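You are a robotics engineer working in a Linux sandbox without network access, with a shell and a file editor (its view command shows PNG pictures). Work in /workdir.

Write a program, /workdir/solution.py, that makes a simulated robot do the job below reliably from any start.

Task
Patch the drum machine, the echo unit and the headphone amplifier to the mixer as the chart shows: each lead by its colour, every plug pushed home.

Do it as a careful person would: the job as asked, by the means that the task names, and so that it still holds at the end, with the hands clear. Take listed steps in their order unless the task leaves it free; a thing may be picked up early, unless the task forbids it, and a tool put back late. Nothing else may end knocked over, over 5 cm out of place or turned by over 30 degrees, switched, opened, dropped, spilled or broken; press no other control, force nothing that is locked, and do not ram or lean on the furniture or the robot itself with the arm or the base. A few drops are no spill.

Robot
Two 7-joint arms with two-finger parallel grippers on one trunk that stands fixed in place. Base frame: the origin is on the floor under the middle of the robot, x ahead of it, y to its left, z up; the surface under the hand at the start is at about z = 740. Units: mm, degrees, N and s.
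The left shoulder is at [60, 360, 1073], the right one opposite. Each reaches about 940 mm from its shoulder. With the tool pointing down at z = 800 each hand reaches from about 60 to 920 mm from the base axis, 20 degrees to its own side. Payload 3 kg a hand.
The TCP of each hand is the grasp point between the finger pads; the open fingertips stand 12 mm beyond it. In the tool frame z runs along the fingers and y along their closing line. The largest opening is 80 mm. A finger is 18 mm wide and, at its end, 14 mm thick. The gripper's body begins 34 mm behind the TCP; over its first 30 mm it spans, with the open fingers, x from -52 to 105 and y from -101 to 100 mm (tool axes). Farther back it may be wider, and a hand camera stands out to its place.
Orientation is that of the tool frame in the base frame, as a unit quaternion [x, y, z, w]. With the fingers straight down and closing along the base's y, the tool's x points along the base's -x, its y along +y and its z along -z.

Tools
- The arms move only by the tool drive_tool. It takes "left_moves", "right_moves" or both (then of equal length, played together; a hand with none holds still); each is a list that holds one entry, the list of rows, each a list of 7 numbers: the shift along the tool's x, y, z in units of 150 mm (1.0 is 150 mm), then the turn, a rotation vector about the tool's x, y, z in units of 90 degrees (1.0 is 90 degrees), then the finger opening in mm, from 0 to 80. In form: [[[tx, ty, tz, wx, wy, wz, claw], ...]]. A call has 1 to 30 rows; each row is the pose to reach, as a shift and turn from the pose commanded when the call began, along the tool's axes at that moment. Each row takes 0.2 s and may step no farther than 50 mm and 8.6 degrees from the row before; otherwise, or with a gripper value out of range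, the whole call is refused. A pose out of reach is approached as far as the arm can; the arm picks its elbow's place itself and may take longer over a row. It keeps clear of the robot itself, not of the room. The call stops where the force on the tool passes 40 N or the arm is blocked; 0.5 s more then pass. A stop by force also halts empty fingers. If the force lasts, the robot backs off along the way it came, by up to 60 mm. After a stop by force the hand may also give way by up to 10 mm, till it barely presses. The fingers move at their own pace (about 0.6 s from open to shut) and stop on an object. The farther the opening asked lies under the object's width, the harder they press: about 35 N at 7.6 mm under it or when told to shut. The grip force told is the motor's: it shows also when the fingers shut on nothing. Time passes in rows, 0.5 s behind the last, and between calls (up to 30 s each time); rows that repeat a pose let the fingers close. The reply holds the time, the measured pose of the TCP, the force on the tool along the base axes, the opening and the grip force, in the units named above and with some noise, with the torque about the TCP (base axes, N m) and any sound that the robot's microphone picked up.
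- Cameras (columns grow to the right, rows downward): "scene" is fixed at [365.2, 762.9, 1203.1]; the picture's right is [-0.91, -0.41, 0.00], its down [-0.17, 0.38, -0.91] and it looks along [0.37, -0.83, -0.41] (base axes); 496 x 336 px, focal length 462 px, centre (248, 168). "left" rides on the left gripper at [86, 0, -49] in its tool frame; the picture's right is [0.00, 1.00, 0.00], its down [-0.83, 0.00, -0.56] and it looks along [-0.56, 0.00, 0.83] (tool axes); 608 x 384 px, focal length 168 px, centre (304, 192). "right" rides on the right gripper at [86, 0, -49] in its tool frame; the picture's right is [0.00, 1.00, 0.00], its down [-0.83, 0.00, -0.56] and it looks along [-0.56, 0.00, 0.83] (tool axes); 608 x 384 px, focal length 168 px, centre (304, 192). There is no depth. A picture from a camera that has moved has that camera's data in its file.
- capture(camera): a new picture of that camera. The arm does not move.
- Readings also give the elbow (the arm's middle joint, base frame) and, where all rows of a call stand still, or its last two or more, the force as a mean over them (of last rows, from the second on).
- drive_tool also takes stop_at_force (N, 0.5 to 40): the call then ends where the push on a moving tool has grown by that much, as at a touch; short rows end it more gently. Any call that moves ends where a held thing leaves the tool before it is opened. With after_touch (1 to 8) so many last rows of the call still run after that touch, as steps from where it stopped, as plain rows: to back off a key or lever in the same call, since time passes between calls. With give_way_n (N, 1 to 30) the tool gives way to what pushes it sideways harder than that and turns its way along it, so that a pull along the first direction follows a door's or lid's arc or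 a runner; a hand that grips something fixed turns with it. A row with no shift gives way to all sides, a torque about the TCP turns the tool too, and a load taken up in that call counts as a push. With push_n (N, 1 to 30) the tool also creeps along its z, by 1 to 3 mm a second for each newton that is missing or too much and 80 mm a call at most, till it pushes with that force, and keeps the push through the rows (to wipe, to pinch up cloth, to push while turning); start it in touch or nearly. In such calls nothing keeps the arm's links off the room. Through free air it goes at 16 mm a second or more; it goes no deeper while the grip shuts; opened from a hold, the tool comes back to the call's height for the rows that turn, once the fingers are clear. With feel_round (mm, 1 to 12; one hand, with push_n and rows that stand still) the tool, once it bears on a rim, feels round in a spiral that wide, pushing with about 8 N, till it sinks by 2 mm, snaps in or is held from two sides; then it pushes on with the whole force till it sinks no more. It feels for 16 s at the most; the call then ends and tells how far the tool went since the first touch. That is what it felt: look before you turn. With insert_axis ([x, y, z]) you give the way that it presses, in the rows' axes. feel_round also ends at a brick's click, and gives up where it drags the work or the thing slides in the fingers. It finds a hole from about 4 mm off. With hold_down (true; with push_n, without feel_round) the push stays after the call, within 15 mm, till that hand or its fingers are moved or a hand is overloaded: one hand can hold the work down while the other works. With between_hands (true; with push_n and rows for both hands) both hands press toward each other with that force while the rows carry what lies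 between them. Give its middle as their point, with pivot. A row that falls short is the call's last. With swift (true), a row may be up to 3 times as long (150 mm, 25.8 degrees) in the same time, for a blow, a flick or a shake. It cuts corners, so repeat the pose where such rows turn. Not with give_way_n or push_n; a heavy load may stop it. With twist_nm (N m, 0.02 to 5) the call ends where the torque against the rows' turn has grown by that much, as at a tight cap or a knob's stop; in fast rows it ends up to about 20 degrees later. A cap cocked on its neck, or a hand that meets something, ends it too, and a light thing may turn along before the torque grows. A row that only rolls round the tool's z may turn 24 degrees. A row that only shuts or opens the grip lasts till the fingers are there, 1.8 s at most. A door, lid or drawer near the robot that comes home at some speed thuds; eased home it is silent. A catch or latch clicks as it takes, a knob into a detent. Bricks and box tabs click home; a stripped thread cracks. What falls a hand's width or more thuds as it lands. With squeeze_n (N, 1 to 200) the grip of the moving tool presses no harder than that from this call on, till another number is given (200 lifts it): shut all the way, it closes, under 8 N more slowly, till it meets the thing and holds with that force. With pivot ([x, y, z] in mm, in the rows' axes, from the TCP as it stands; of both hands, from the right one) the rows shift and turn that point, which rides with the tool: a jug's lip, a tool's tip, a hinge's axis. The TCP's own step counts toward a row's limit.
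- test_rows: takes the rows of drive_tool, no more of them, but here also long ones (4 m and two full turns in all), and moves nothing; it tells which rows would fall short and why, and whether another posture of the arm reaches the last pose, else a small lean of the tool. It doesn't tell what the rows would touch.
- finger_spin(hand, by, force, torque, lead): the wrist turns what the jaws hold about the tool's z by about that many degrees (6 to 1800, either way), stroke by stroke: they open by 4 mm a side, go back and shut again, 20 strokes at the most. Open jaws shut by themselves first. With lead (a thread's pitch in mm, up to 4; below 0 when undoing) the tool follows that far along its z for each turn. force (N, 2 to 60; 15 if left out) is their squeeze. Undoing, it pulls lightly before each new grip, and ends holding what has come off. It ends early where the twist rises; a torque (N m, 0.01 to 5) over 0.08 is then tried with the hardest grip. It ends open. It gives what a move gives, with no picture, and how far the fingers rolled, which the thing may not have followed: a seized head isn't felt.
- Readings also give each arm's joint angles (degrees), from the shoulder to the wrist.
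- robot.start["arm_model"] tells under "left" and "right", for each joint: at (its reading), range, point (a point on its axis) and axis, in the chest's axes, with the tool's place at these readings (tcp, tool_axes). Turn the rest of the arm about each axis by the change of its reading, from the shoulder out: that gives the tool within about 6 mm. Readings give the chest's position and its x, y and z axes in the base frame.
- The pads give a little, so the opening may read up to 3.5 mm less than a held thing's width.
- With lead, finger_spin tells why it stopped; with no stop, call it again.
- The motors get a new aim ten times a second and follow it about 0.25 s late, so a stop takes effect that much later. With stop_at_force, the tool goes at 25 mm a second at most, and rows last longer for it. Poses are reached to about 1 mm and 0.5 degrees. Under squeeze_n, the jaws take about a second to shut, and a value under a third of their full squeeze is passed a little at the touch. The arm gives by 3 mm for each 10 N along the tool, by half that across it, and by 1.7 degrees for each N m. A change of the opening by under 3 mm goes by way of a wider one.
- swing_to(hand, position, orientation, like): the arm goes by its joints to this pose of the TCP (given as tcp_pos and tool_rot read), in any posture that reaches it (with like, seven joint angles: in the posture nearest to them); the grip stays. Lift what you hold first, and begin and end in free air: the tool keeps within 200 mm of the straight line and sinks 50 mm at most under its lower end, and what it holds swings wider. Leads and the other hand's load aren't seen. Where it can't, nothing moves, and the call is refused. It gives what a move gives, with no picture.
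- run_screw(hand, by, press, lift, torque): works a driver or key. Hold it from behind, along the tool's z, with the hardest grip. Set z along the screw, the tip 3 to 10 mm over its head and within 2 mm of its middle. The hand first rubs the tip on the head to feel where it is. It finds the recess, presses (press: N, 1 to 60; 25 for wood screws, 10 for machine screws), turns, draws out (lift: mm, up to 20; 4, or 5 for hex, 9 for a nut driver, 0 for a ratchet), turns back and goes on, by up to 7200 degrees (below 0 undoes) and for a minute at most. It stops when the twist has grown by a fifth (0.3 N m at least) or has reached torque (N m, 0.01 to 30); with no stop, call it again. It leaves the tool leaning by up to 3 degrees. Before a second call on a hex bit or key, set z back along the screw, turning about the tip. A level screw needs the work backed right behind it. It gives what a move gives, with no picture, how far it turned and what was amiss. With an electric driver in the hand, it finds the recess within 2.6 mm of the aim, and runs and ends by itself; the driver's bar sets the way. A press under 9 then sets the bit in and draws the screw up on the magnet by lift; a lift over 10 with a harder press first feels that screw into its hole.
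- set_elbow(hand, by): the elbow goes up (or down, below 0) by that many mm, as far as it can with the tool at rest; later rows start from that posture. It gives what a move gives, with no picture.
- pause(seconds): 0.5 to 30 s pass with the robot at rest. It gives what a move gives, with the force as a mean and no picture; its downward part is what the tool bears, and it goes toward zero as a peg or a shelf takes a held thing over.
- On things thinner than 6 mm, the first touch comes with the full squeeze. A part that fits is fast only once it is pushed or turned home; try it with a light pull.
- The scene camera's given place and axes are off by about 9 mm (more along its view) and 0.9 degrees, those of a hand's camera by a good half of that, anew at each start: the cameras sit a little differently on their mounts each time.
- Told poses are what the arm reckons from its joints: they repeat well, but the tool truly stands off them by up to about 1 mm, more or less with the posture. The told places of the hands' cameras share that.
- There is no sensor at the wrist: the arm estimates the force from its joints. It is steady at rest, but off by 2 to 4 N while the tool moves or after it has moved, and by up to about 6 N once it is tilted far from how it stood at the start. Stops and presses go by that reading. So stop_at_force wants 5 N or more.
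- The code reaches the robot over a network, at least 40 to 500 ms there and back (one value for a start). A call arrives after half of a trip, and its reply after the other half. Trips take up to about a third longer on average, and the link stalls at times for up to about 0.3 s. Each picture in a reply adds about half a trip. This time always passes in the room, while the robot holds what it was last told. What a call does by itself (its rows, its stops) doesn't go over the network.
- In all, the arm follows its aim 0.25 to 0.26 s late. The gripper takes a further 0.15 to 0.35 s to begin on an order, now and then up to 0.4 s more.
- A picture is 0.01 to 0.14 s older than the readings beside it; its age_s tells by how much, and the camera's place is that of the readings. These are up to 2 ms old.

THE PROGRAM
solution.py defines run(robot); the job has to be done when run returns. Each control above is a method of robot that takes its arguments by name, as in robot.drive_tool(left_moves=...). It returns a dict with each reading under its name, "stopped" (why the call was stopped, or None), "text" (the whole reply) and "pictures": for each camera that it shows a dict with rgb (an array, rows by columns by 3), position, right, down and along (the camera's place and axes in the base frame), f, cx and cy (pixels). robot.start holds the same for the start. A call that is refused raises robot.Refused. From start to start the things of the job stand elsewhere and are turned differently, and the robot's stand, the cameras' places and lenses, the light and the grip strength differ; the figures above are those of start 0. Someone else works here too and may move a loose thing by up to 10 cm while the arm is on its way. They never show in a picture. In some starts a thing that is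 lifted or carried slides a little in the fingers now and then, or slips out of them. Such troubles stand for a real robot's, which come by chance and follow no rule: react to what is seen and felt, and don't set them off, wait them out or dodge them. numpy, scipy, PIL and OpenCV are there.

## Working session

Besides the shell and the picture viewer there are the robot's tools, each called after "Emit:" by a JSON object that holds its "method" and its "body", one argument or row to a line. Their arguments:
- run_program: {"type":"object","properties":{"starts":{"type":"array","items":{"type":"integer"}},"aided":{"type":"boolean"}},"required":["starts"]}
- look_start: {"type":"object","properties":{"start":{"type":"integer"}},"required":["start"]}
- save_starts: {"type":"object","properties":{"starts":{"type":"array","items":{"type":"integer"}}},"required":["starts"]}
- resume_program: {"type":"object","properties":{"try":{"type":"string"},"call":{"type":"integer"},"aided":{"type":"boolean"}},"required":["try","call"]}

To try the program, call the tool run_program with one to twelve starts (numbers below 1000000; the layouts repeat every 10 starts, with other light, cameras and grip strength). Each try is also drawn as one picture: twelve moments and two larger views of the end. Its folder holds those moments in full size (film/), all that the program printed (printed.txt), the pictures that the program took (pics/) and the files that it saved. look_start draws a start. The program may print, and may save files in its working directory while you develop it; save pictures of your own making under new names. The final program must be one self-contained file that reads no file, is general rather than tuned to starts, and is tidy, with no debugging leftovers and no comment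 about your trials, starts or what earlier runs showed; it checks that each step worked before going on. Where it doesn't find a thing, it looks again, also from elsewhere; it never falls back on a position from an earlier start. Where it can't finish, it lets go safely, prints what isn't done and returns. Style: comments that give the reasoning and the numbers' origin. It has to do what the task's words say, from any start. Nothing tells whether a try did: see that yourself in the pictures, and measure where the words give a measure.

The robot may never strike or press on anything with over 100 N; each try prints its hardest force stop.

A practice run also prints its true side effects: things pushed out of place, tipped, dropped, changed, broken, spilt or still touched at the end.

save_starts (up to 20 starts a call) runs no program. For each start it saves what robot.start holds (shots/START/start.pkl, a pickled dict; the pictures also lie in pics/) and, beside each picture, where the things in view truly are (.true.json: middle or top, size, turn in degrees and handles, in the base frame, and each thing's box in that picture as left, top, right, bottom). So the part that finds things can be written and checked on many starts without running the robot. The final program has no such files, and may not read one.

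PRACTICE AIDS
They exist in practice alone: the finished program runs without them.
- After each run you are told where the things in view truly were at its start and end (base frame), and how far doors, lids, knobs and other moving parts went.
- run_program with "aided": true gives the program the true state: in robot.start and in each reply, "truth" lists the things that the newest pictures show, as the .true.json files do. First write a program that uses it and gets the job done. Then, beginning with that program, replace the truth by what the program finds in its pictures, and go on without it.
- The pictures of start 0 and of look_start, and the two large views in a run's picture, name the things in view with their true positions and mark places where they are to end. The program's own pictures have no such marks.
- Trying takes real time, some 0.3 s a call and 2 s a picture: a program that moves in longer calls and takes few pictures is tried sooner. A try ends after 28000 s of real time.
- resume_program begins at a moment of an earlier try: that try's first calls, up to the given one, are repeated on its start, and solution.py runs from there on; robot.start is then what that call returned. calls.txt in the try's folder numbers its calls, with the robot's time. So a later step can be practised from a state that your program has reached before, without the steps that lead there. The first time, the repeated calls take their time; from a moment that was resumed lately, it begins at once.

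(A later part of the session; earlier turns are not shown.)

```bash
cd /workdir; sed -n 265,475p src/g_job.py
```

```text
        arms.move(hand, start - 14 * grasp.axes[:, 2], grasp.axes, step=12)
        # Sliding in from beyond the pin, a finger shoves a plug that lies too close out of the way.
        for goal in (start, grasp.tcp) if np.any(start != grasp.tcp) else (start,):
            arms.feel(hand, goal - arms.pose(hand)[0], 12)
            if np.linalg.norm(arms.pose(hand)[0] - goal) > 5:
                raise Trouble(f"the fingers met something beside the {colour} plug")
        if len(spares) > 1:
            arms.settle(hand, grasp.tcp, grasp.axes)
        width = arms.grip(hand, 0)
        self.mark("note", "width", width)
        if not (on_barrel(width) if grips is square_grips else self.holds(hand)):
            arms.grip(hand, grasp.opening)
            raise Trouble(f"the fingers did not shut on the {colour} barrel alone")
        self.mark("taken", hand)
        self.missed[colour] = []
        tcp, axes = arms.pose(hand)
        grasp.held.middle += (grasp.tcp - tcp) @ axes * [1, 0, 1]
        arms.move(hand, tcp + 20 * UP, step=10)
        return grasp

    def untried(self, colour, plugs, grips):
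        return [plug for plug in plugs if not any(
            kind is grips and np.linalg.norm(plug.middle - place) < 12 for kind, place in self.missed[colour])]

    def bring_in(self, colour, plugs, views, later, must=True):
        """Move a lead that lies awkwardly, by either plug and with either hand; False if there is no way to.
        If it must be moved, it may also be laid out anew or be pushed."""
        arms, room, taker = self.arms, self.room, self.near_hand(colour)
        plugs = sorted((p for p in plugs[:2] if not room.arched(p.middle)), key=lambda p: -SIDE[taker] * p.middle[1])
        clutter, free = clutter_measure(views, room.boxes, colour), len(self.open_ends(colour)) == 2
        for plug, hand in itertools.product(self.untried(colour, plugs, askew_grips), (taker, OTHER[taker])):
            plan = choose_grasp(room, hand, plug, askew_grips, clutter)
            others = plan and self.other_plugs(views, colour, plug.middle, np.array([180, 230]))
            way = plan and free and choose_place(room, later, hand, taker, plan[1], plug.axis, others, clutter)
            self.mark("note", "bring", hand, plug.middle, plan and (round(plan[0], 1), plan[1].angles), way and way[-1][0])
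            if way or must and plan and hand == taker:
                break
        else:
            stroke = must and choose_stroke(room, taker, plugs)
            if stroke:
                self.missed[colour] = []
                self.rake(taker, stroke)
            return bool(stroke)
        if hand != taker:
            self.park(taker)
        grasp = self.take(hand, colour, plan[1], askew_grips, clutter, views)
        # Held across its corners, the barrel has kept its direction.
        axis = grasp.axes @ grasp.held.axis if arms.width(hand) < 15 else grasp.plug.axis
        way = free and choose_place(room, later, hand, taker, grasp, axis, others, clutter)
        if way:
            tcp, axes = way[-1]
            self.mark("note", "place", tcp, lean_and_yaw(hand, axes, 0))
            arms.follow({hand: way + [(tcp - 5 * UP, axes)]}, step=12)
            self.mark("placed", hand)
            arms.grip(hand, grasp.opening + 6)
            arms.move(hand, *within_reach(hand, tcp - 45 * axes[:, 2], axes), step=14)
        if not way or hand != taker:
            self.recover(colour)
        return True

    def make_ready(self, first):
        """Before a lead is patched, move those that lie awkwardly and would then be harder to get at.
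        This is put off for as long as may be, so that they do not come to lie on top of earlier ones."""
        room, hand, views = self.room, self.near_hand(first), None
        ys = room.middle + SIDE[hand] * np.arange(500, 0, -120)
        soon = later = room.with_lead(first, PATCH[first])
        for colour in PATCH:
            if colour == first or self.near_hand(colour) != hand or len(self.open_ends(colour)) < 2:
                continue
            for _ in range(4 * (colour not in self.ready)):
                try:
                    seen, views = views or self.scan(hand, [(790, y, DESK + 180) for y in ys]), None
                    plugs = self.loose_plugs(seen, colour, (room.edge, ys.min() - 130, LYING), (980, ys.max() + 130, LYING + 20))
                    self.mark("ready", colour=colour, plugs=plugs)
                    if any(handy(later, hand, plug, 5, 6.5) for plug in plugs):
                        self.ready.add(colour)
                    if (colour in self.ready or fetch_cost(soon, hand, plugs) < fetch_cost(room, hand, plugs) + 1
                            or self.trapping_box(seen, colour, plugs) or not self.bring_in(colour, plugs, seen, later)):
                        views = seen
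                        break
                except Trouble as trouble:
                    print(f"{colour} lead: {trouble}")
                    self.mark("trouble", *HANDS)
                    self.recover(colour)
            later = later.with_lead(colour, PATCH[colour])

    # ------------------------------------------------------------ turning it in the hand

    def retake(self, hand, plug, axes, opening=28.0):
        """Take the barrel from behind, as for plugging in, while the other hand holds the pin."""
        arms, helper = self.arms, OTHER[hand]
        tcp = plug.at(BARREL - HOLD)
        arms.opening[hand] = opening
        arms.move(hand, *within_reach(hand, tcp + 40 * axes[:, 0] - 35 * axes[:, 2], axes))
        self.mark("behind", hand, helper)
        arms.move(hand, tcp, axes, step=10)
        arms.settle(hand, tcp, axes)
        if not on_barrel(arms.grip(hand, 0)):
            arms.grip(hand, 28)
            raise Trouble("the plug was not taken from the other hand")
        arms.grip(helper, 30)
        self.mark("retaken", hand, helper)
        tcp, axes = arms.pose(helper)
        arms.move(helper, tcp - 50 * axes[:, 2], step=20)
        arms.move(helper, tcp - 150 * axes[:, 2])

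    def regrip(self, hand, held, rise, place):
        """A plug from the desk lies across the fingers. The other hand holds its pin while this one
        comes again from behind. The pin is turned a quarter in between, so that each hand's closing
        centres it in one direction."""
        arms, helper, side = self.arms, OTHER[hand], SIDE[hand]
        yaw = HANDING * side
        plug = Plug(place, -tool(yaw, 90 - TIP_UP)[:, 2])
        slant = np.degrees(np.arctan2(held.axis[0], held.axis[2]))
        # The helper's camera keeps to the side where the first hand's camera is not.
        if slant < 0:
            showing, holding = tool(yaw, -90 - TIP_UP - slant), tool(yaw, 90 - TIP_UP)
        else:
            showing, holding = tool(yaw + 180, 90 + TIP_UP - slant), tool(yaw + 180, TIP_UP - 90)
        turned, behind = tool(yaw, 90 - TIP_UP) @ turn(UP, -90 * side), from_behind(plug.axis, UP)
        shown = place - showing @ held.middle
        arms.skirt(hand, [within_reach(hand, p, arms.pose(hand)[1]) for p in rise] + [(shown, showing)])
        if not on_barrel(arms.width(hand)):
            raise Trouble("the plug slipped out")
        arms.opening[helper] = 30.0
        arms.follow({helper: [(plug.at(150), holding), (plug.at(80), holding)]})
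        plug.middle = arms.pose(hand)[0] + arms.pose(hand)[1] @ held.middle
        self.mark("shown", hand, helper)
        gap = self.pinch(helper, plug.at(BARREL + 12), holding, plug.axis)
        arms.grip(hand, 40)
        self.mark("vise", hand, helper)
        vise, clear = arms.pose(helper)[0], plug.at(-95) + 110 * UP
        arms.follow({hand: [within_reach(hand, *pose) for pose in (
            (shown - 45 * showing[:, 2], showing), (clear, showing), (clear, behind))]})
        arms.move(helper, vise, turned)
        self.retake(hand, Plug(arms.pose(helper)[0] - (BARREL + 12 + gap) * plug.axis, plug.axis), behind)

    def pinch(self, hand, tcp, axes, axis):
        """Shut on a pin; at tcp the fingers would touch the barrel's face. Returns their likely gap to it."""
        arms, opening = self.arms, self.arms.opening[hand]
        # If the fingers shut on the barrel's edge, the plug sticks out farther than thought.
        for gap in (2.5, 6.0, 10.0):
            arms.move(hand, tcp + gap * axis, axes, step=14)
            arms.settle(hand, tcp + gap * axis, axes)
            if 1.2 < arms.grip(hand, 0) < 6:
                return max(gap - 2, 2.5)
            missed = arms.width(hand) <= 1.2
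            arms.grip(hand, opening)
            if missed:
                break
        raise Trouble("the second hand missed the pin")

    def find_hanging(self, hand, colour, near):
        """With the camera level with the plug and looking away from the robot, the plain wall is behind it."""
        arms, side, views = self.arms, -SIDE[hand], []
        arms.opening[hand] = 80.0
        for sight, yaw in ((20, 65), (56, 78)):
            axes = tool(side * yaw, -80)
            tcp = near - 135 * heading(side * sight) + 5 * UP - axes @ CAMERA
            arms.move(hand, tcp, axes)
            if not views:
                # The swing of the hanging lead dies down to a third each second or so.
                arms.call("pause", seconds=4.5)
            views.append(arms.look(hand))
        plugs = find_plugs(views, self.room.boxes, colour, near - 55, near + 55, least=0.5)
        self.mark("plans", plugs=plugs, plans=[])
        if not plugs:
            raise Trouble(f"the hanging {colour} plug is not in sight")
        return plugs[0]

    def catch(self, hand, colour):
        """The lead hangs from one hand, and the other takes its lower plug by the pin; returns it in that hand's axes."""
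        arms, helper, side = self.arms, OTHER[hand], SIDE[hand]
        waiting = (np.array([590.0, -90 * side, DESK + 400]), tool(65 * side, -80))
        arms.follow({hand: [within_reach(hand, [700, 0, DESK + 640], arms.pose(hand)[1])], helper: [waiting]}, step=28)
        for attempt in range(3):
            if not on_barrel(arms.width(hand)):
                raise Trouble("the plug slipped out")
            try:
                # The cable bends down over 60 mm.
                plug = self.find_hanging(helper, colour, arms.pose(hand)[0] + [5, 60 * side, -298])
                axes = across(plug.axis, heading(90 * side))
                # The pin lies 3 mm beyond the TCP, and a finger's flank 10 mm from its middle line at that slant.
                tcp = plug.at(BARREL + 10) - 3 * axes[:, 2]
                arms.opening[helper] = 36.0
                arms.follow({helper: [(tcp - 90 * axes[:, 2], axes), (tcp - 30 * axes[:, 2], axes)]})
                self.pinch(helper, tcp, axes, plug.axis)
                self.mark("caught", helper)
                tcp, axes = arms.pose(helper)
                arms.move(hand, tcp + [-20, 10 * side, 210], step=24)
                if not self.holds(helper):
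                    raise Trouble("the pin slipped out")
                return Plug((plug.middle - tcp) @ axes * [1, 0, 1], plug.axis @ axes * [1, 0, 1])
            except Trouble as trouble:
                print(f"{colour} lead: {trouble}")
                arms.grip(helper, 50)
                tcp, axes = arms.pose(helper)
                arms.follow({helper: [(tcp - 70 * axes[:, 2], axes), waiting],
                             hand: [within_reach(hand, [680, 20 * side * attempt, DESK + 655], arms.pose(hand)[1])]}, step=20)
        raise Trouble(f"the lower {colour} plug was not caught")

    def carry(self, hand, key):
        """Bring both ends to the jack, never more than 260 mm apart: one hand pin down, the other beside it."""
        arms, helper, side = self.arms, OTHER[hand], SIDE[hand]
        jack, axes = self.room.jack(key), tool(self.room.boxes[key[0]].yaw, -LEAN)
        vise, waiting = arms.pose(helper)[0], tool(78 * side, -45)
        # The helper keeps farther from the robot, so that the cable stays behind the first hand.
        arms.follow({hand: [(vise + [-60, 70 * side, 140], axes)], helper: [(vise + [20, -70 * side, 10], waiting)]})
        self.mark("carried", hand, helper)
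        for place, helper_height in (([-30, 0, 290], 260), ([-70, 0, 200], 185)):
            arms.follow({hand: [(jack + place, axes)],
```

```bash
cd /workdir; cat src/e_arms.py src/f_grasp.py
```

```text
# ---------------------------------------------------------------- the arms

def shoulder(hand):
    return np.array([60.0, 360.0 * SIDE[hand], 1073.0])


def forearm(hand, tcp, axes):
    """The wrist's middle, and the direction from there to the elbow when that is on top.

    From the arm model: the last axis starts 207 mm behind the TCP and 88 mm beside the wrist,
    and the two links are 327 and 393 mm long.
    """
    along = axes[:, 2]
    home = shoulder(hand) - (tcp - 207 * along)
    wrist = tcp - 207 * along + 88 * unit(home - along * (home @ along))
    reach, home = np.linalg.norm(shoulder(hand) - wrist), unit(shoulder(hand) - wrist)
    bend = np.arccos(np.clip((reach ** 2 + 393 ** 2 - 327 ** 2) / (2 * 393 * reach), -1, 1))
    return wrist, home * np.cos(bend) + unit(UP - home * home[2]) * np.sin(bend)


def posture(hand, tcp, axes):
    """The wrist's distance from the shoulder (719 at most) and the last joint's angle (-209 to 119)."""
    wrist, to_elbow = forearm(hand, tcp, axes)
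    joint = SIDE[hand] * np.degrees(np.arctan2(to_elbow @ axes[:, 1], to_elbow @ axes[:, 0]))
    return np.linalg.norm(shoulder(hand) - wrist), (joint + 225) % 360 - 225


def in_reach(hand, tcp, axes):
    reach, joint = posture(hand, tcp, axes)
    return reach < 713 and -194 < joint < 104


def within_reach(hand, tcp, axes):
    """A pose on the way, drawn toward the shoulder and turned off the last joint's stops as far as need be."""
    tcp = np.array(tcp, float)
    for _ in range(200):
        reach, joint = posture(hand, tcp, axes)
        if reach < 712:
            break
        tcp += 4 * unit((shoulder(hand) - tcp) * [1, 1, 0])
    return tcp, axes @ turn(UP, SIDE[hand] * (joint - np.clip(joint, -200, 110)))


def lean_and_yaw(hand, axes, joint):
    """Tool axes as a lean (rotation vector) from straight down, after a yaw that counts turns as the last joint does."""
    lean = unit(np.cross(-UP, axes[:, 2])) * np.arccos(np.clip(-axes[2, 2], -1, 1))
    yaw = bearing(-Rotation.from_rotvec(-lean).apply(axes[:, 0]))
    return np.append(np.degrees(lean), yaw + 360 * np.round((SIDE[hand] * joint - yaw) / 360))


def between(start, end, step):
    """Poses on a straight line from start to end, each given as (place, lean and yaw); a row may turn 8.6 degrees."""
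    def turns(count):
        now = np.linspace(start[1], end[1], count + 1)
        return Rotation.from_rotvec(now[:, :3], degrees=True) * Rotation.from_matrix([tool(yaw) for yaw in now[:, 3]])

    fine = turns(20)
    angle = 20 * np.degrees((fine[:-1].inv() * fine[1:]).magnitude().max())
    count = int(np.ceil(max(np.linalg.norm(end[0] - start[0]) / step, angle / 8, 1e-6)))
    return list(zip(np.linspace(start[0], end[0], count + 1), turns(count).as_matrix()))[1:]


def finger_points(opening):
    return np.concatenate([grid([-9, 0, 9], s * (opening / 2 + np.array(ys)), [z]).reshape(-1, 3)
                           for s in (-1, 1) for ys, z in (([0, 7, 14], 12), ([0, 16], -4), ([8, 24], -20), ([30], -31))])


CAMERA = np.array([86.0, 0.0, -49.0])
# The hand's outline in its own axes: palm, the block opposite the camera, the camera, the wrist.
BODY_POINTS = np.concatenate([
    grid([-20, 20], np.linspace(-101, 101, 15), [-35, -60, -90]).reshape(-1, 3),
    grid([-52, -36], [-22, 0, 22], [-43, -80]).reshape(-1, 3),
    [(x, y, z) for y in (-14, 14) for x, z in ((96, -51), (110, -71), (75, -62), (50, -80))],
    [55 * heading(a) - z * UP for a in range(0, 360, 30) for z in (115, 160, 210)]])


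def arm_gap(room, hand, tcp, axes, opening):
    """How far hand and forearm stay from the room. The fingers' place is known 2 mm better than the rest."""
    body, fingers = (tcp + points @ axes.T for points in (BODY_POINTS, finger_points(opening)))
    wrist, to_elbow = forearm(hand, tcp, axes)
    # The forearm is a row of balls 120 mm thick. Its end is wider, and dips when the wrist bends sideways.
    balls, inward = wrist + np.multiply.outer([0, 50, 100, 160], to_elbow), SIDE[hand] * unit(np.cross(to_elbow, axes[:, 2]))
    # A housing stands out there on the inner side. Its place is unsure by 25 mm, so it keeps wide of standing plugs.
    housing = wrist + 75 * inward[None]
    return min(room.clearance(body).min(), body[:, 2].min() - DESK, room.clearance(fingers).min() + 2,
               room.clearance(balls).min() - 60 - 35 * abs(inward[2]), room.clearance(housing, 35).min() - 40)


class Arms:
    """The robot's two arms and hand cameras."""

    def __init__(self, robot):
        self.robot, self.told = robot, dict(robot.start)
        self.opening = dict.fromkeys(HANDS, 80.0)
        self.mounts = dict.fromkeys(HANDS, np.zeros(6))
        self.whites = dict.fromkeys(HANDS, np.ones(3, np.float32))

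    def call(self, control, **arguments):
        try:
            reply = getattr(self.robot, control)(**arguments)
        except self.robot.Refused as refusal:
            raise Trouble(f"{control} was refused: {refusal}") from None
        self.told.update(reply)
        return reply

    def pose(self, hand):
        return np.array(self.told[hand + "_tcp_pos"]), Rotation.from_quat(self.told[hand + "_tool_rot"]).as_matrix()

    def joints(self, hand):
        return self.told[hand + "_joint angles"]

    def width(self, hand):
        return self.told[hand + "_grip_width"]

    def look(self, hand):
        picture = self.call("capture", camera=hand)["pictures"][hand]
        view = View(picture, hand, *self.pose(hand), self.width(hand), self.mounts[hand])
        view.white = self.whites[hand]
        return view

    def rows(self, hand, poses):
        tcp, axes = self.pose(hand)
        return [[[*map(float, (p - tcp) @ axes / 150),
                  *map(float, Rotation.from_matrix(axes.T @ r).as_rotvec(degrees=True) / 90), self.opening[hand]]
                 for p, r in poses]]

    def drive(self, paths, **options):
        """One call that takes each hand through its poses."""
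        count = max(map(len, paths.values()))
        moves = {hand + "_moves": self.rows(hand, poses + poses[-1:] * (count - len(poses)))
                 for hand, poses in paths.items()}
        return self.call("drive_tool", **moves, **options)

    def path(self, hand, corners, step):
        tcp, axes = self.pose(hand)
        stops = [(tcp, lean_and_yaw(hand, axes, self.joints(hand)[6]))]
        stops += [(p, lean_and_yaw(hand, r, posture(hand, p, r)[1])) for p, r in corners]
        return [pose for a, b in zip(stops, stops[1:]) for pose in between(a, b, step)]

    def misses(self, hand, tcp, axes):
        """Whether the tool is more than 10 mm or 8 degrees from that pose."""
        here, now = self.pose(hand)
        return np.linalg.norm(here - tcp) > 10 or np.trace(now.T @ axes) < 2.98

    def follow(self, corners, step=36.0):
        """Take each hand through its list of corner poses; raises Trouble if it is stopped or falls short."""
        paths = {hand: self.path(hand, poses, step) for hand, poses in corners.items()}
        count = max(map(len, paths.values()))
        paths = {hand: [poses[(k + 1) * len(poses) // (count + 1)] for k in range(count)] for hand, poses in paths.items()}
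        # Up to 22 rows keep a call's whole turn under 180 degrees.
        for first in range(0, count, 22):
            part = {hand: poses[first:first + 22] for hand, poses in paths.items()}
            stopped = self.drive(part)["stopped"]
            for hand, poses in part.items():
                # Rows count from the commanded pose, which a push leaves some way from the measured one.
                if not stopped and self.misses(hand, *poses[-1]):
                    stopped = self.drive({hand: self.path(hand, poses[-1:], step)[:22]})["stopped"]
                if stopped or self.misses(hand, *poses[-1]):
                    raise Trouble(stopped or f"the {hand} hand fell short of {poses[-1][0].round()}")

    def skirt(self, hand, corners):
        """As follow, for a long way that would leave the arm's reach in between."""
        way = self.path(hand, corners, 28)
        self.follow({hand: [within_reach(hand, *pose) for pose in way[2:-1:3]] + way[-1:]}, step=30)

    def move(self, hand, tcp, axes=None, step=36.0):
        self.follow({hand: [(np.asarray(tcp, float), self.pose(hand)[1] if axes is None else axes)]}, step)

    def settle(self, hand, tcp, axes, within=0.5):
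        """Friction in the joints leaves the tool up to a millimetre or two off; nudge it to the place."""
        for _ in range(4):
            if np.linalg.norm(self.pose(hand)[0] - tcp) > within:
                self.move(hand, tcp, axes)

    def swing(self, hand, tcp, axes, like):
        self.call("swing_to", hand=hand, position=list(map(float, tcp)), like=like,
                  orientation=list(map(float, Rotation.from_matrix(axes).as_quat())))

    def feel(self, hand, shift, force, step=2.0):
        """Shift slowly, up to a touch of that force. The stop comes 0.25 s late: at 10 mm/s, some 8 N later."""
        tcp, axes = self.pose(hand)
        count = int(np.clip(np.ceil(np.linalg.norm(shift) / step), 1, 30))
        return self.drive({hand: [(tcp + shift * (k + 1) / count, axes) for k in range(count)]}, stop_at_force=force)

    def grip(self, hand, opening):
        """Set the fingers, and tell how wide they stay."""
        self.opening[hand] = float(opening)
        for _ in range(3):
            if not self.drive({hand: [self.pose(hand)] * 3})["stopped"]:
                break
        return self.width(hand)


# ---------------------------------------------------------------- choosing a grasp

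class Grasp:
    """A pose of the hand about a plug. held is the plug in the tool's axes once the fingers have shut."""

    def __init__(self, plug, yaw, pitch, roll, lowest):
        self.plug, self.angles = plug, np.array([bearing(plug.axis) + yaw, pitch, roll])
        self.axes = tool(*self.angles)
        twist = abs((yaw + 90) % 180 - 90)
        self.opening = 22.0 + 0.6 * twist
        # The pads go as deep over the barrel as they may.
        self.tcp = plug.middle - 3.0 * self.axes[:, 2]
        self.tcp[2] = max(self.tcp[2], lowest - (finger_points(self.opening) @ self.axes[2]).min())
        across = self.axes[:, 1] * [1, 1, 0]
        self.tcp += across * (self.axes[:, 1] @ (plug.middle - self.tcp)) / (across @ across)
        # Up to 30 degrees the plug turns into line with the closing fingers; they stay 2 mm behind the barrel's face.
        line = np.cross(self.axes[:, 1], unit(np.cross(plug.axis, across)))
        axis = unit(line @ self.axes) * np.sign(line @ plug.axis)
        tips = np.array([[-9.0, 0, 12], [9, 0, 12]])
        ahead = ((tips - (plug.middle - self.tcp) @ self.axes) @ axis).max()
        self.tcp -= self.axes @ axis * max(ahead - BARREL + 2, 0) * (twist < 30)
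        self.held = Plug((plug.middle - self.tcp) @ self.axes * [1, 0, 1], axis)
        # How far the pads reach past the barrel's axis.
        self.bite = ((tips - self.held.middle) @ [-axis[2], 0, axis[0]] * np.sign(axis[0])).max()


def square_grips(plug):
    """(cost, yaw, pitch, roll) of the grips from which a plug can be handed over."""
    tilt = np.degrees(np.arcsin(-plug.axis[2]))
    for turned, twist, lean, roll in itertools.product((0, 180), range(-24, 25, 8), range(-40, 41, 10), range(-8, 9, 4)):
        # The hand leans back over the cable by at most 45 degrees, or the cable meets the palm. With the
        # camera over the pin it has to lean, to leave room for the second hand.
        back, least = tilt + lean, 12 if turned else -5
        if least <= back <= 45:
            cost = (twist / 12) ** 2 + ((back - least - 8) / 22) ** 2 + (lean / 40) ** 2 + (roll / 5) ** 2 + turned / 150
            yield cost, turned + twist, lean if turned else -lean, roll


def askew_grips(plug):
    """Grips that only have to move a plug. Across the barrel's corners the hand can slant toward its shoulder,
    which reaches 70 mm farther, and its palm passes the chart."""
    for turned, twist, pitch, roll in itertools.product((0, 180), range(-72, 73, 8), range(-40, 41, 5), (-4, 0, 4)):
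        yield (twist / 30) ** 2 + (pitch / 35) ** 2 + (roll / 5) ** 2, turned + twist, pitch, roll


def choose_grasp(room, hand, plug, grips=square_grips, clutter=None, spare=1.5, most=np.inf):
    """The least awkward grasp that is in reach and clear of the room, with its cost; or None."""
    best, floor = None, max([DESK] + [box.middle[2] + 1 for box in room.boxes.values() if box.distance(plug.middle - 30 * UP) < 0])
    for cost, yaw, pitch, roll in sorted(grips(plug)):
        if cost > most:
            break
        grasp = Grasp(plug, yaw, pitch, roll, floor + spare)
        if grasp.bite < min(2.5, 5.6 - spare) or not in_reach(hand, grasp.tcp, grasp.axes):
            continue
        gap = arm_gap(room, hand, grasp.tcp, grasp.axes, grasp.opening)
        cost += max(12 - gap, 0) / 4 + (6 * clutter(grasp.tcp, grasp.axes, grasp.opening) if clutter else 0)
        if gap > 4 and cost < most:
            best, most = (cost, grasp), cost
    return best


def handy(room, hand, plug, margin, most):
    """Whether the plug can be gripped at no more than that cost, even if it should lie by that margin farther off."""
    farther = Plug(plug.middle + margin * unit((plug.middle - shoulder(hand)) * [1, 1, 0]), plug.axis)
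    return not room.arched(plug.middle) and choose_grasp(room, hand, farther, most=most) is not None


def fetch_cost(room, hand, plugs):
    """The cost of the best grasp by which a lead can be moved."""
    plans = [choose_grasp(room, hand, plug, askew_grips) for plug in plugs if not room.arched(plug.middle)]
    return min((plan[0] for plan in plans if plan), default=np.inf)


def choose_place(room, later, hand, taker, grasp, axis, others, clutter):
    """The way for a hand that holds a plug, pointing along axis, to where it will be handy for the taker in the later room."""
    plug, others = grasp.plug, np.reshape([other.middle for other in others], (-1, 3))
    # The cable's far third stays where it is, and the rest is pulled straight.
    start, tail = plug.at(np.array([0, -220])) * [1, 1, 0] + LYING * UP

    def way_to(goal):
        """The hand rights itself and turns the plug into line with its cable, as far as it can."""
        askew = (bearing(goal - tail) - bearing(axis) + 180) % 360 - 180
        for turned, righted in ((1, 0.6), (1, 0), (0.5, 0.3), (0, 0.5), (0, 0)):
            change = np.array([turned * askew, *-righted * grasp.angles[1:]])
            way = [(grasp.tcp + k * (goal - start) + 20 * UP, tool(*grasp.angles + k * k * change)) for k in (0.35, 0.7, 1)]
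            if all(in_reach(hand, *pose) and arm_gap(room, hand, pose[0] - 5 * UP, pose[1], grasp.opening) > 4 for pose in way):
                return way, heading(bearing(goal - tail) - 0.7 * (1 - turned) * askew)
        return None, None

    def cost(goal):
        """The lead should cross few others, pass 32 mm from their plugs, and its plug lie on no cable."""
        along = np.clip((others - tail) @ unit(goal - tail), 0, np.linalg.norm(goal - tail) + 25)
        gaps = np.linalg.norm(tail + np.outer(along, unit(goal - tail)) - others, axis=1)
        covered = clutter(goal, tool(bearing(goal - tail)), 22)
        return np.linalg.norm((goal - start) * [2, 1, 1]) + 12 * np.maximum(32 - gaps, 0).sum() + 70 * covered

    goals = [goal for goal in start + grid(np.arange(-180, 121, 12), np.arange(-192, 193, 24), [0]).reshape(-1, 3)
             if room.on_desk(goal, 55) and np.linalg.norm(goal - tail) > 205 and np.linalg.norm(goal - start) > 25]
    for goal in sorted(goals, key=cost)[:120]:
        way, released = way_to(goal)
        # Friction holds the plug at much of its twist, but it may spring back.
        if way and all(handy(later, taker, Plug(goal, line), 10, 5) for line in (goal - tail, released)):
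            return way
    # Pulled along by this plug, the lead brings its other plug nearer.
    along = [start + far * heading(bearing(plug.axis) + angle) for far in (140, 100, 60) for angle in (0, 15, -15, 30, -30)]
    return next(filter(None, (way_to(goal)[0] for goal in along if room.on_desk(goal, 55))), None)


def clutter_measure(views, boxes, colour):
    """A measure, 0 to 1, of how much of other leads lies where the fingers come down and close."""
    others = [np.max([m for name, m in colour_maps(v).items() if name != colour], 0) for v in views]
    corner, step = np.array([500.0, -800.0, DESK + 4]), 2.0
    points = corner + step * grid(np.arange(250), np.arange(800), [0])[:, :, 0]
    leads = ramp(agreed(seen_in(views, boxes, None, others, points)), 0.3, 0.8)

    def measure(tcp, axes, opening, width=9.0):
        ys = np.arange(9, opening / 2 + 16, 2)
        spots = tcp + grid(np.linspace(-width, width, 5), np.append(ys, -ys), [12]).reshape(-1, 3) @ axes.T
        found = np.sort(ndimage.map_coordinates(leads, ((spots - corner) / step)[:, :2].T, order=1))
        return found[-len(found) // 6:].mean()
    return measure


def crowded(views, boxes, colour, plug):
    """Whether close views show another lead where the fingers close. The plug's own shadow passes for black."""
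    for other in set(LEAD_COLOURS) - {colour}:
        outs = np.arange(11.5 if other == "black" else 8.5, 24, 2)
        spots = plug.at(np.linspace(-9, 9, 4))[:, None] + np.multiply.outer([*outs, *-outs], unit(np.cross(UP, plug.axis)))
        spots[..., 2] = DESK + 3
        shown = agreed(seen_in(views, boxes, None, [colour_maps(v)[other] for v in views], spots), 0.01)
        if np.sort(shown, 0)[-2:].mean(0).max() > 0.5:
            return True
    return False


def covered(views, boxes, colour, plug):
    """Whether close views show another lead's cable across the barrel, where the fingers would trap it."""
    spots = plug.at(np.arange(-15, 13, 3))[:, None] + np.multiply.outer(np.arange(-5, 6), unit(np.cross(UP, plug.axis))) + 6 * UP
    for other in set(LEAD_COLOURS) - {colour, "black"}:
        shown = agreed(seen_in(views, boxes, None, [colour_maps(v)[other] - colour_maps(v)[colour] for v in views], spots), 0.01)
        if (shown.max(1) > 0.5).sum() > 1:
            return True
    return False


def run_up(room, hand, grasp, others):
    """Where the fingers can come down without landing on another plug: at the grasp, or else beyond the pin."""
    tips = finger_points(grasp.opening)
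    tips = tips[tips[:, 2] > 0] @ grasp.axes.T
    spots = np.array([plug.at(np.arange(-18, 26, 4)) for plug in others]).reshape(-1, 1, 3)
    for way in range(0, 101, 10):
        tcp = grasp.tcp + way * heading(bearing(grasp.plug.axis))
        if (np.all(np.linalg.norm((tcp + tips - spots)[..., :2], axis=-1) > BARREL_RADIUS + 2)
                and in_reach(hand, tcp, grasp.axes) and arm_gap(room, hand, tcp, grasp.axes, grasp.opening) > 4):
            return tcp
    return grasp.tcp


def finger_pose(tips, axes, height):
    """The pose with the shut fingertips over a place, and their lowest corner at that height."""
    tcp = tips - 12 * axes[:, 2]
    return np.array([*tcp[:2], height - (finger_points(0) @ axes[2]).min()]), axes


def choose_stroke(room, hand, plugs):
    """A sideways stroke of the shut fingers that brings a plug to where it can be gripped, as a list of poses."""
    def stroke(point, push, way, height):
        # The fingers slant no more than they must to reach, with the camera on their upper side.
        for yaw in bearing(push) + np.array([0, 180]):
            poses = []
            for tips in point + np.multiply.outer(np.linspace(-19, way - 19, 4), push):
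                slants = (finger_pose(tips, tool(yaw, pitch), height) for pitch in range(0, 43, 6))
                poses += itertools.islice((pose for pose in slants if in_reach(hand, *pose)
                                           and arm_gap(room, hand, pose[0] + 5 * UP, pose[1], 0) > 4), 1)
            if len(poses) == 4:
                return poses
        return None

    def at_barrel(angles, along):
        for way, angle, plug in itertools.product((25, 50, 75, 100), angles, plugs):
            push = heading(bearing(plug.axis) + angle)
            found = stroke(plug.at(along), push, way + 10, plug.middle[2] - 4)
            if found and choose_grasp(room, hand, Plug(plug.middle + (way - 8) * push, plug.axis)):
                return found
        return None

    def at_cable():
        # The plug follows its cable. That is thin, so the fingertips brush the desk.
        for along, way, plug in itertools.product((-50, -80, -115, -150), (110, 80, 50), plugs):
            push = unit(np.cross(UP, plug.axis))
            push *= np.sign(push[0] * (room.back() + 70 - plug.middle[0]))
            found = stroke(plug.at(along) - 5 * push, push, way, DESK - 3)
            if found:
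                return found
        return None

    return at_barrel((90, -90), -4) or at_cable() or at_barrel((135, -135, 180), 22)
```

```bash
cd /workdir; cat src/c_leads.py src/d_room.py
```

```text
# ---------------------------------------------------------------- the leads in the pictures

# Colours as they show when the jacks' metal collars are made neutral.
LEAD_COLOURS = {
    "red": (160, 40, 36), "orange": (180, 92, 24), "yellow": (185, 155, 24), "green": (36, 112, 52),
    "blue": (44, 76, 150), "purple": (92, 48, 128), "pink": (200, 116, 148), "black": (50, 49, 48)}
ROOM_COLOURS = {
    "wood": (145, 108, 70), "glossy wood": (150, 126, 106), "mixer": (84, 90, 102), "echo unit": (30, 104, 100),
    "wall": (150, 154, 118)}

# A plug along its axis, from the barrel's middle toward the pin (mm).
BARREL, BARREL_RADIUS, PIN, RELIEF = 12.5, 5.9, 15.0, 10.0
LYING = DESK + 6.0


class Plug:
    def __init__(self, middle, axis, score=1.0):
        self.middle, self.axis, self.score = np.array(middle, float), unit(axis), score

    def at(self, along):
        return self.middle + np.multiply.outer(along, self.axis)


def hue(rgb):
    """Colour without brightness; the offset keeps the grain of dark pixels down."""
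    logs = np.log(np.asarray(rgb, np.float32) + 12.0)
    return logs - logs.mean(-1, keepdims=True)


def pixel_rays(view):
    if "rays" not in view.cache:
        rows, columns = view.rgb.shape[:2]
        view.cache["rays"] = view.ray(grid(np.arange(rows), np.arange(columns))[..., ::-1]).astype(np.float32)
    return view.cache["rays"]


def sight_range(view, boxes):
    """For each pixel, how far it can see before the view's own hand or a box is in the way."""
    if "range" not in view.cache:
        far = np.full(view.rgb.shape[:2], 2000.0, np.float32)
        for box in boxes.values():
            rays, eye = pixel_rays(view) @ turn(UP, box.yaw).astype(np.float32), box.local(view.eye)
            with np.errstate(divide="ignore", invalid="ignore"):
                planes = [(np.float32(b - eye)) / rays for b in ([*-box.half - 1, -60], [*box.half + 1, 1])]
            enter, leave = np.minimum(*planes).max(-1), np.maximum(*planes).min(-1)
            far = np.where((enter < leave) & (enter > 0), np.minimum(far, enter), far)
        gap = view.opening / 2
        parts = [grid([-24, 24], [-108, 108], [-33, -45])]
        for s in (-1, 1):
            parts.append(grid([-11, 11], [s * (gap - 1), s * (gap + 16)], [-12, 14]))
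            parts.append(np.concatenate([grid([-12, 12], [s * (gap + 2), s * (gap + 18)], [-10]),
                                         grid([-14, 14], [s * (gap + 8), s * (gap + 30)], [-38])]))
        for part in parts:
            outline = view.project(view.tcp + part.reshape(-1, 3) @ view.tool.T)
            cv2.fillConvexPoly(far, cv2.convexHull(outline.round().astype(np.int32)), 0.0)
        far[[0, 1, -2, -1]] = far[:, [0, 1, -2, -1]] = 0
        view.cache["range"] = far
    return view.cache["range"]


def ramp(value, zero, one):
    return np.clip((value - zero) / (one - zero), 0, 1)


def on_wood(rgb, fits):
    """For each lead, the share of each pixel that it covers on the desk; and where there is desk."""
    woody = (fits["wood"] > 0.35).astype(np.float32)
    wood = np.array(ROOM_COLOURS["wood"], np.float32)
    if woody.sum() > 2000:
        wood = unit(np.median(rgb[woody > 0], 0)) * np.linalg.norm(wood)
    # Light and exposure vary, so brightness is judged against the wood close by.
    woody = np.maximum(woody, fits["glossy wood"] > 0.7)
    wood_near = cv2.blur(woody, (35, 35))
    relative = rgb * (wood_near[..., None] + 1e-3) / (cv2.blur(rgb * woody[..., None], (35, 35)) + 1e-3 * wood)
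    red, blue = relative[..., 0], relative[..., 2]
    blends = {}
    for name, colour in LEAD_COLOURS.items():
        # A pixel is a blend of lead and wood, each in unknown shade, and lies in their plane.
        parts = rgb @ np.linalg.pinv(np.array([colour, wood])).astype(np.float32)
        share = parts[..., 0] / np.maximum(parts.sum(-1), 1e-3)
        astray = rgb @ unit(np.cross(colour, wood)) / (np.linalg.norm(rgb, axis=-1) + 30)
        blend = ramp(share, 0.08, 0.9) * ramp(share, 1.9, 1.5)
        # Some blends share a hue: purple with pink, blue with black, orange with shaded wood. Brightness differs.
        if name == "black":
            blend = ramp(red, 0.88, 0.45) * ramp(share, -0.25, 0.35) * ramp(blue, 1.7, 1.4)
        elif name in ("orange", "yellow"):
            blend *= np.maximum(ramp(red, 0.8, 1.0), ramp(share, 0.6, 0.9))
        elif name == "pink":
            blend *= ramp(red, 0.8, 0.95)
        elif name != "red":
            blend *= ramp(red, 1.05, 0.9) * (ramp(blue, 0.95, 1.2) if name == "blue" else 1)
        blend *= ramp(np.abs(astray) - 0.05 * np.clip(share, 0, 1), 0.04, 0.01)
        if name not in ("black", "orange"):
            # A facet that mirrors a lamp pales, but keeps its place on the colour wheel. Orange has
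            # the wood's place, and yellow is so near it that it has to outshine the wood in all channels.
            own = unit(colour - np.mean(colour))
            chroma, off = rgb @ own, np.abs(rgb @ unit(np.cross(own, [1, 1, 1])))
            shine, slack = (relative.min(-1), 2) if name == "yellow" else (relative.max(-1), 6)
            gloss = ramp(shine, 1.05, 1.22) * ramp(chroma, 8, 16) * ramp(off - 0.1 * chroma, slack + 4, slack)
            if name == "yellow":
                # In a sheen it pales toward the wood's hue, but is both brighter and more colourful than that.
                vivid = ramp(relative[..., 1], 1.15, 1.55) * ramp(chroma / np.maximum(rgb / relative @ own, 1), 1.1, 1.4)
                blend = np.maximum(blend, vivid * ramp(off - 0.1 * chroma, 10, 5))
            blend = np.maximum(blend, np.minimum(gloss, cv2.erode(np.maximum(blend, gloss), None)))
        blends[name] = blend
    return blends, wood_near > 0.2


def darkness(view):
    """Black has a third of the brightness of a wall or a sheet behind it, a pin over half."""
    green = cv2.GaussianBlur(view.rgb[..., 1], (0, 0), 0.6) + 1
    return ramp(green / cv2.morphologyEx(green, cv2.MORPH_CLOSE, np.ones((35, 35))), 0.68, 0.42)


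def colour_maps(view):
    """For each lead, a picture of the share of each pixel that it covers."""
    if "colours" not in view.cache:
        rgb = cv2.GaussianBlur(view.rgb / view.white, (0, 0), 0.6) + 1
        hues = hue(rgb)
        fits = {n: np.exp(-((hues - hue(c)) ** 2).sum(-1) / (2 * 0.13 ** 2))
                for n, c in {**LEAD_COLOURS, **ROOM_COLOURS}.items()}
        total = sum(fits.values()) + 1e-3
        maps = {name: fits[name] / total * (name != "black") for name in LEAD_COLOURS}
        if view.axes[2, 2] > 0:
            maps["black"] = darkness(view)
        else:
            blends, desk = on_wood(rgb, fits)
            maps = {name: np.where(desk, blends[name], maps[name]) for name in maps}
        view.cache["colours"] = {name: image.astype(np.float32) for name, image in maps.items()}
    return view.cache["colours"]


def range_for(view, boxes, colour):
    """As sight_range, but black does not show against the casings at all."""
    far = sight_range(view, boxes)
    return cv2.erode(np.where(far < 1999, 0, far).astype(np.float32), np.ones((5, 5))) if colour == "black" else far


def seen_in(views, boxes, colour, images, points):
    """The images' values at points of the room, one row for each view; NaN where it cannot see."""
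    rows = []
    for view, image in zip(views, images):
        clear = view.sample(range_for(view, boxes, colour), points) > np.linalg.norm(points - view.eye, axis=-1) - 2
        rows.append(np.where(clear, view.sample(image, points), np.nan))
    return np.array(rows)


def agreed(rows, doubt=0.5):
    """The mean over the views that see a point, drawn toward zero where they are few."""
    return np.nansum(rows, 0) / (np.isfinite(rows).sum(0) + doubt)


def plug_outline(eye, rays, middle, axis):
    """How far (mm) each ray passes outside a plug's coloured parts, and where along the plug."""
    cos = rays @ axis
    sin = np.sqrt(np.maximum(1 - cos ** 2, 0.01))
    across = np.abs(np.cross(axis, rays) @ (middle - eye)) / sin
    along = (cos * (rays @ (middle - eye)) - axis @ (middle - eye)) / sin ** 2
    outside = []
    for start, end, radius in ((-BARREL, BARREL, BARREL_RADIUS), (-BARREL - RELIEF, 0, 3.2), (-45, 0, 2.0)):
        cap = np.sqrt(np.maximum(radius ** 2 - across ** 2, 0)) * np.abs(cos)
        outside.append(np.maximum(across - radius, np.maximum(start - along, along - end) * sin - cap))
    return np.min(outside, 0), along


def fit_plug(views, boxes, colour, plug, lying=False):
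    """Lay a plug's outline over the colour in all views. Its score is 1 for a full match."""
    for _ in range(2):
        patches = []
        for view in views:
            distance = np.linalg.norm(plug.middle - view.eye)
            if distance > 420 or not view.sees(plug.middle):
                continue
            u, v = view.project(plug.middle).round().astype(int)
            half, step = int(50 * view.f / distance) + 4, 1 + int(110 / distance)
            window = np.s_[max(v - half, 0):v + half:step, max(u - half, 0):u + half:step]
            rays = pixel_rays(view)[window].reshape(-1, 3)
            outside, along = plug_outline(view.eye, rays, plug.middle, plug.axis)
            near = (outside < 6) & (along > -34)
            near |= plug_outline(view.eye, rays, plug.at(BARREL), plug.axis)[0] < 2
            use = near & (range_for(view, boxes, colour)[window].ravel() > distance - 8)
            if (use & (outside < 0)).sum() > 0.5 * (near & (outside < 0)).sum() + 4:
                shown = colour_maps(view)[colour][window].ravel()[use]
                patches.append((view.eye, rays[use], shown, 0.6 * distance / view.f))
        if len(patches) < 2:
            return Plug(plug.middle, plug.axis, 0.0)
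        side = unit(np.cross(UP, plug.axis) + [1e-3, 0, 0])

        def pose(x, old=plug, side=side):
            if lying:
                return np.array([*old.middle[:2] + x[:2], LYING]), heading(bearing(old.axis) + 3 * x[2])
            return old.middle + x[:3], unit(old.axis + (x[3] * side + x[4] * np.cross(old.axis, side)) / 20)

        def drawn(x, patches=patches):
            return np.concatenate([0.5 - 0.5 * np.tanh(plug_outline(eye, rays, *pose(x))[0] / (2 * blur))
                                   for eye, rays, _, blur in patches])

        shown = np.concatenate([patch[2] for patch in patches])
        x = least_squares(lambda x: np.append(drawn(x) - shown, 0.03 * x), np.zeros(3 if lying else 5),
                          max_nfev=12, xtol=1e-2, ftol=1e-3).x
        plug = Plug(*pose(x), 1 - ((drawn(x) - shown) ** 2).sum() / (drawn(x) ** 2).sum())
    return plug


def guess_plug(views, boxes, colour, near, lying):
    """The plug's rough pose, by trying a few marks of its shape in many places and directions."""
    step, half = 1.5, 48
    corner = near - half
    room = corner + step * grid(*[np.arange(2 * half / step + 1)] * 3)
    if lying:
        corner[2], room = LYING, room[:, :, :1] * [1, 1, 0] + LYING * UP
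    shown = agreed(seen_in(views, boxes, colour, [colour_maps(v)[colour] for v in views], room))
    # along, across, weight: the colour fills the barrel, runs on as the cable, and ends at the pin.
    marks = np.array([(a, b, 1.0) for a in (-10, -3, 3, 10) for b in (-3.5, 3.5)]
                     + [(a, 0, 1.5) for a in (-17, -24, -31)] + [(a, b, -1.0) for a in (19, 25) for b in (-3, 3)]
                     + [(a, b, -0.7) for a in (-8, 0, 8) for b in (-10, 10)]
                     + [(a, b, -0.7) for a in (-19, -27) for b in (-7, 7)])
    tilts = np.radians([0] if lying else [0, -25, 25, -50, 50, -75])
    axes = np.array([heading(a) * np.cos(t) + UP * np.sin(t) for t in tilts for a in range(0, 360, 10)])
    spots = marks[:, :1] * axes[:, None] + marks[:, 1:2] * unit(np.cross(UP, axes))[:, None]
    shifts = np.arange(-10, 11, 2.5)
    middles = near + grid(shifts, shifts, [LYING - near[2]] if lying else shifts[::2]).reshape(-1, 3)
    cells = ((middles[:, None, None] + spots - corner) / step).round().astype(int)
    merit = shown[tuple(np.moveaxis(cells, -1, 0))] @ marks[:, 2] - 0.8 * np.abs(axes[:, 2])
    i, j = np.unravel_index(merit.argmax(), merit.shape)
    return Plug(middles[i], axes[j])


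def find_plugs(views, boxes, colour, low, high, possible=lambda points: True, least=0.7):
    """The plugs of a colour at possible places between the corners low and high, best first."""
    # A barrel shows as a patch three times as thick as the cable.
    thick = [cv2.distanceTransform((colour_maps(v)[colour] > 0.45).astype(np.uint8), cv2.DIST_L2, 3) / v.f
             for v in views]
    points = grid(*[np.arange(a, b + 1, step) for a, b, step in zip(low, high, (3.0, 3.0, 5.0))]).reshape(-1, 3)
    radii = seen_in(views, boxes, colour, thick, points) * [np.linalg.norm(points - v.eye, axis=1) for v in views]
    merit = agreed(ramp(radii, 2.5, 6.0) * ramp(radii, 16, 11), 1.0) * possible(points)
    plugs = []
    for _ in range(3):
        if merit.max() < 0.15:
            break
        near = points[merit.argmax()]
        plug = fit_plug(views, boxes, colour, guess_plug(views, boxes, colour, near, False))
        if near[2] < LYING + 18:
            # Height and tilt show less well than the rest, and most plugs lie flat on the desk.
            flat = fit_plug(views, boxes, colour, guess_plug(views, boxes, colour, near, True), True)
            if flat.score > plug.score - 0.025 or plug.at(np.array([-BARREL, BARREL]))[:, 2].min() < LYING - 1.5:
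                plug = flat
        merit[np.linalg.norm(points - near, axis=1) < 30] = 0
        if plug.score > least and possible(plug.middle) and all(np.linalg.norm(plug.middle - p.middle) > 20 for p in plugs):
            plugs.append(plug)
    return sorted(plugs, key=lambda p: -p.score)


def shift_seen(view, colour, plug, line):
    """How far along a line a plug shows from where it should be, or None if it does not show clearly."""
    shown = darkness(view) if colour == "black" else colour_maps(view)[colour]
    # along, across: the colour fills the barrel, and is not beside it nor beside the strain relief.
    inside = np.array([(a, b) for a in (-10, -5, 0, 5, 9) for b in (-3.5, 0, 3.5)] + [(-16, 0), (-20, 0)])
    outside = np.array([(a, b) for a in (-10, -5, 0, 5) for b in (-8.5, 8.5)] + [(-19, -6.5), (-19, 6.5)])
    merits = {}
    for shift, slide, tilt in itertools.product(range(-18, 19), (-4, 0, 4), range(-24, 25, 8)):
        frame = np.array([plug.axis, line]) @ turn(np.cross(plug.axis, line), tilt)
        found = [view.sample(shown, plug.at(slide) + shift * line + marks @ frame).mean() for marks in (inside, outside)]
        merits[shift] = max(merits.get(shift, 0), found[0] - found[1])
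    best = max(merits, key=merits.get)
    return best if merits[best] > 0.5 else None


# ---------------------------------------------------------------- the chart and the desk's edge

class Chart:
    """The sheet on its stand: the middle of its lower edge, and its turn."""
    SIZE, LEAN = (420.0, 310.0), 27.0

    def __init__(self, foot, yaw):
        self.foot, self.yaw = np.array(foot, float), yaw

    def distance(self, points):
        """From the wedge of sheet and stand; below 0 inside it."""
        q = (np.asarray(points, float) - self.foot) @ turn(UP, self.yaw)
        tilted = q @ turn([0, 1, 0], self.LEAN)
        d = np.stack([-tilted[..., 0], np.abs(q[..., 1]) - self.SIZE[0] / 2, tilted[..., 2] - self.SIZE[1]], -1)
        return np.linalg.norm(np.maximum(d, 0), axis=-1) + np.minimum(d.max(-1), 0)


def find_chart(views, boxes):
    """The sheet's lower edge is where the wood ends in all views of the desk's level."""
    xs, ys = np.arange(800.0, 1100, 2), np.arange(-500.0, 500, 2)
    papers = []
    for view in views:
        rgb = view.rgb / view.white
        paper = ramp(np.linalg.norm(hue(rgb), axis=-1), 0.25, 0.15) * ramp(view.grey, 60, 90)
        papers.append(cv2.morphologyEx(paper.astype(np.float32), cv2.MORPH_CLOSE, np.ones((5, 5))))
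    paper = agreed(seen_in(views, boxes, None, papers, grid(xs, ys, [DESK + 2])[:, :, 0]), 0.2)
    best = (0.0, None)
    half = int(Chart.SIZE[0] / 4)
    for yaw in np.arange(-25.0, 25.1, 1.0):
        shear = -np.tan(np.radians(yaw))
        square = ndimage.affine_transform(paper, [[1, shear], [0, 1]], offset=(-shear * len(ys) / 2, 0), order=1)
        edge = ndimage.correlate1d(square, [-1, -1, -1, 1, 1, 1], axis=0) / 3
        merit = ndimage.uniform_filter1d(edge, int(2 * half * np.cos(np.radians(yaw))), axis=1)
        i, j = np.unravel_index(merit.argmax(), merit.shape)
        if merit[i, j] > best[0]:
            best = (merit[i, j], Chart([xs[i] - 1 + shear * ys[j], ys[j], DESK], yaw))
    return best[1] if best[0] > 0.3 else None


def find_desk_edge(views, boxes):
    """The x of the desk's front edge: the step in brightness that lies at the same place in all views."""
    front = min(box.middle[0] for box in boxes.values()) - BOX_DEPTH / 2
    xs = np.arange(front - 120, front + 30)
    points = grid(xs, np.arange(-450.0, 450, 10), [DESK])[:, :, 0]
    rows = seen_in(views, boxes, None, [np.log(v.grey + 10) for v in views], points)
    steps = np.clip(rows[:, 4:] - rows[:, :-4], -0.4, 0.4)
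    return xs[2 + agreed(np.moveaxis(steps, 1, 2).reshape(-1, len(xs) - 4), 20).argmax()]


class Room:
    """What the hands have to keep clear of."""

    def __init__(self, boxes, chart, edge):
        self.boxes, self.chart, self.edge = boxes, chart, edge
        self.plugged = {}  # (box, label): colour
        # The desk is 1300 mm wide, and the row of boxes stands at its middle within 20 mm.
        ys = [corner[1] for box in boxes.values() for corner in box.corners()]
        self.middle = (min(ys) + max(ys)) / 2

    def with_lead(self, colour, keys):
        """The room as it will be with one more lead patched."""
        room = copy.copy(self)
        room.plugged = {**self.plugged, **dict.fromkeys(keys, colour)}
        return room

    def jack(self, key):
        return self.boxes[key[0]].jack(key[1])

    def back(self):
        """The x of the hindmost corner of any box."""
        return max(box.corners()[:, 0].max() for box in self.boxes.values())

    def on_desk(self, points, margin):
        return (points[..., 0] > self.edge + margin) & (np.abs(points[..., 1] - self.middle) < 635 - margin)

    def clearance(self, points, plug_radius=BARREL_RADIUS):
        """From the chart, the casings, their knobs and the plugs that stand in them."""
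        gaps = [self.chart.distance(points)]
        for box in self.boxes.values():
            # Knobs and keys stand 14 mm high on the front third of each panel.
            knobs = np.linalg.norm(np.maximum(np.abs(box.local(points) - [-45, 0, 0]) - [23, box.half[1], 15], 0), axis=-1)
            gaps += [box.distance(points), knobs]
        for key in self.plugged:
            d = points - self.jack(key)
            gaps.append(np.linalg.norm(d - np.clip(d[..., 2:], 0, 2 * BARREL + RELIEF) * UP, axis=-1) - plug_radius)
        return np.min(gaps, 0)

    def arched(self, point):
        """Whether a patched lead may hang over this place: the cables lean back by up to 160 mm."""
        ends = {}
        for key, colour in self.plugged.items():
            ends.setdefault(colour, []).append(self.jack(key)[1])
        return point[0] > self.back() - 50 and any(min(ys) - 45 < point[1] < max(ys) + 45 for ys in ends.values() if len(ys) > 1)

    def track(self, box, views, lost=False):
        """A box is loose: put it where its open jacks show now. It stays unless another pose explains more of them.
        A knob or a letter can pass for one jack, so one alone moves the box far only if it is lost and has no other.
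        Returns whether the box was seen."""
        labels = [label for label in box.panel["jacks"] if (box.name, label) not in self.plugged]
        holes = [centre_jack(view, hole, 3.0) for view in views
                 for hole in find_jacks(view, box.middle[2], box.middle, (170, 230))
                 if panel_name(view, hole, hole - heading(box.yaw)) == box.name]
        holes = np.array([hole for hole in holes if hole is not None]).reshape(-1, 3)

        def explained(pose):
            gaps = {label: np.linalg.norm(holes - pose.jack(label), axis=1) for label in labels}
            return {label: holes[gap.argmin()] for label, gap in gaps.items() if (gap < 6).any()}

        poses = [box] + [Box(box.name, hole - turn(UP, yaw) @ [*box.panel["jacks"][label], 0], yaw)
                         for hole in holes for label in labels for yaw in box.yaw + np.arange(-30, 31, 6)]
        best = max(poses, key=lambda pose: len(explained(pose)) - np.linalg.norm(pose.middle - box.middle) / 200
                   - abs(pose.yaw - box.yaw) / 100)
        if len(explained(best)) > 1:
            best = fit_box(box.name, explained(best))
        elif np.linalg.norm(best.middle - box.middle) > 15 and not (lost and len(labels) == 1):
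            return False
        box.middle, box.yaw = best.middle, best.yaw
        return bool(explained(best))
```

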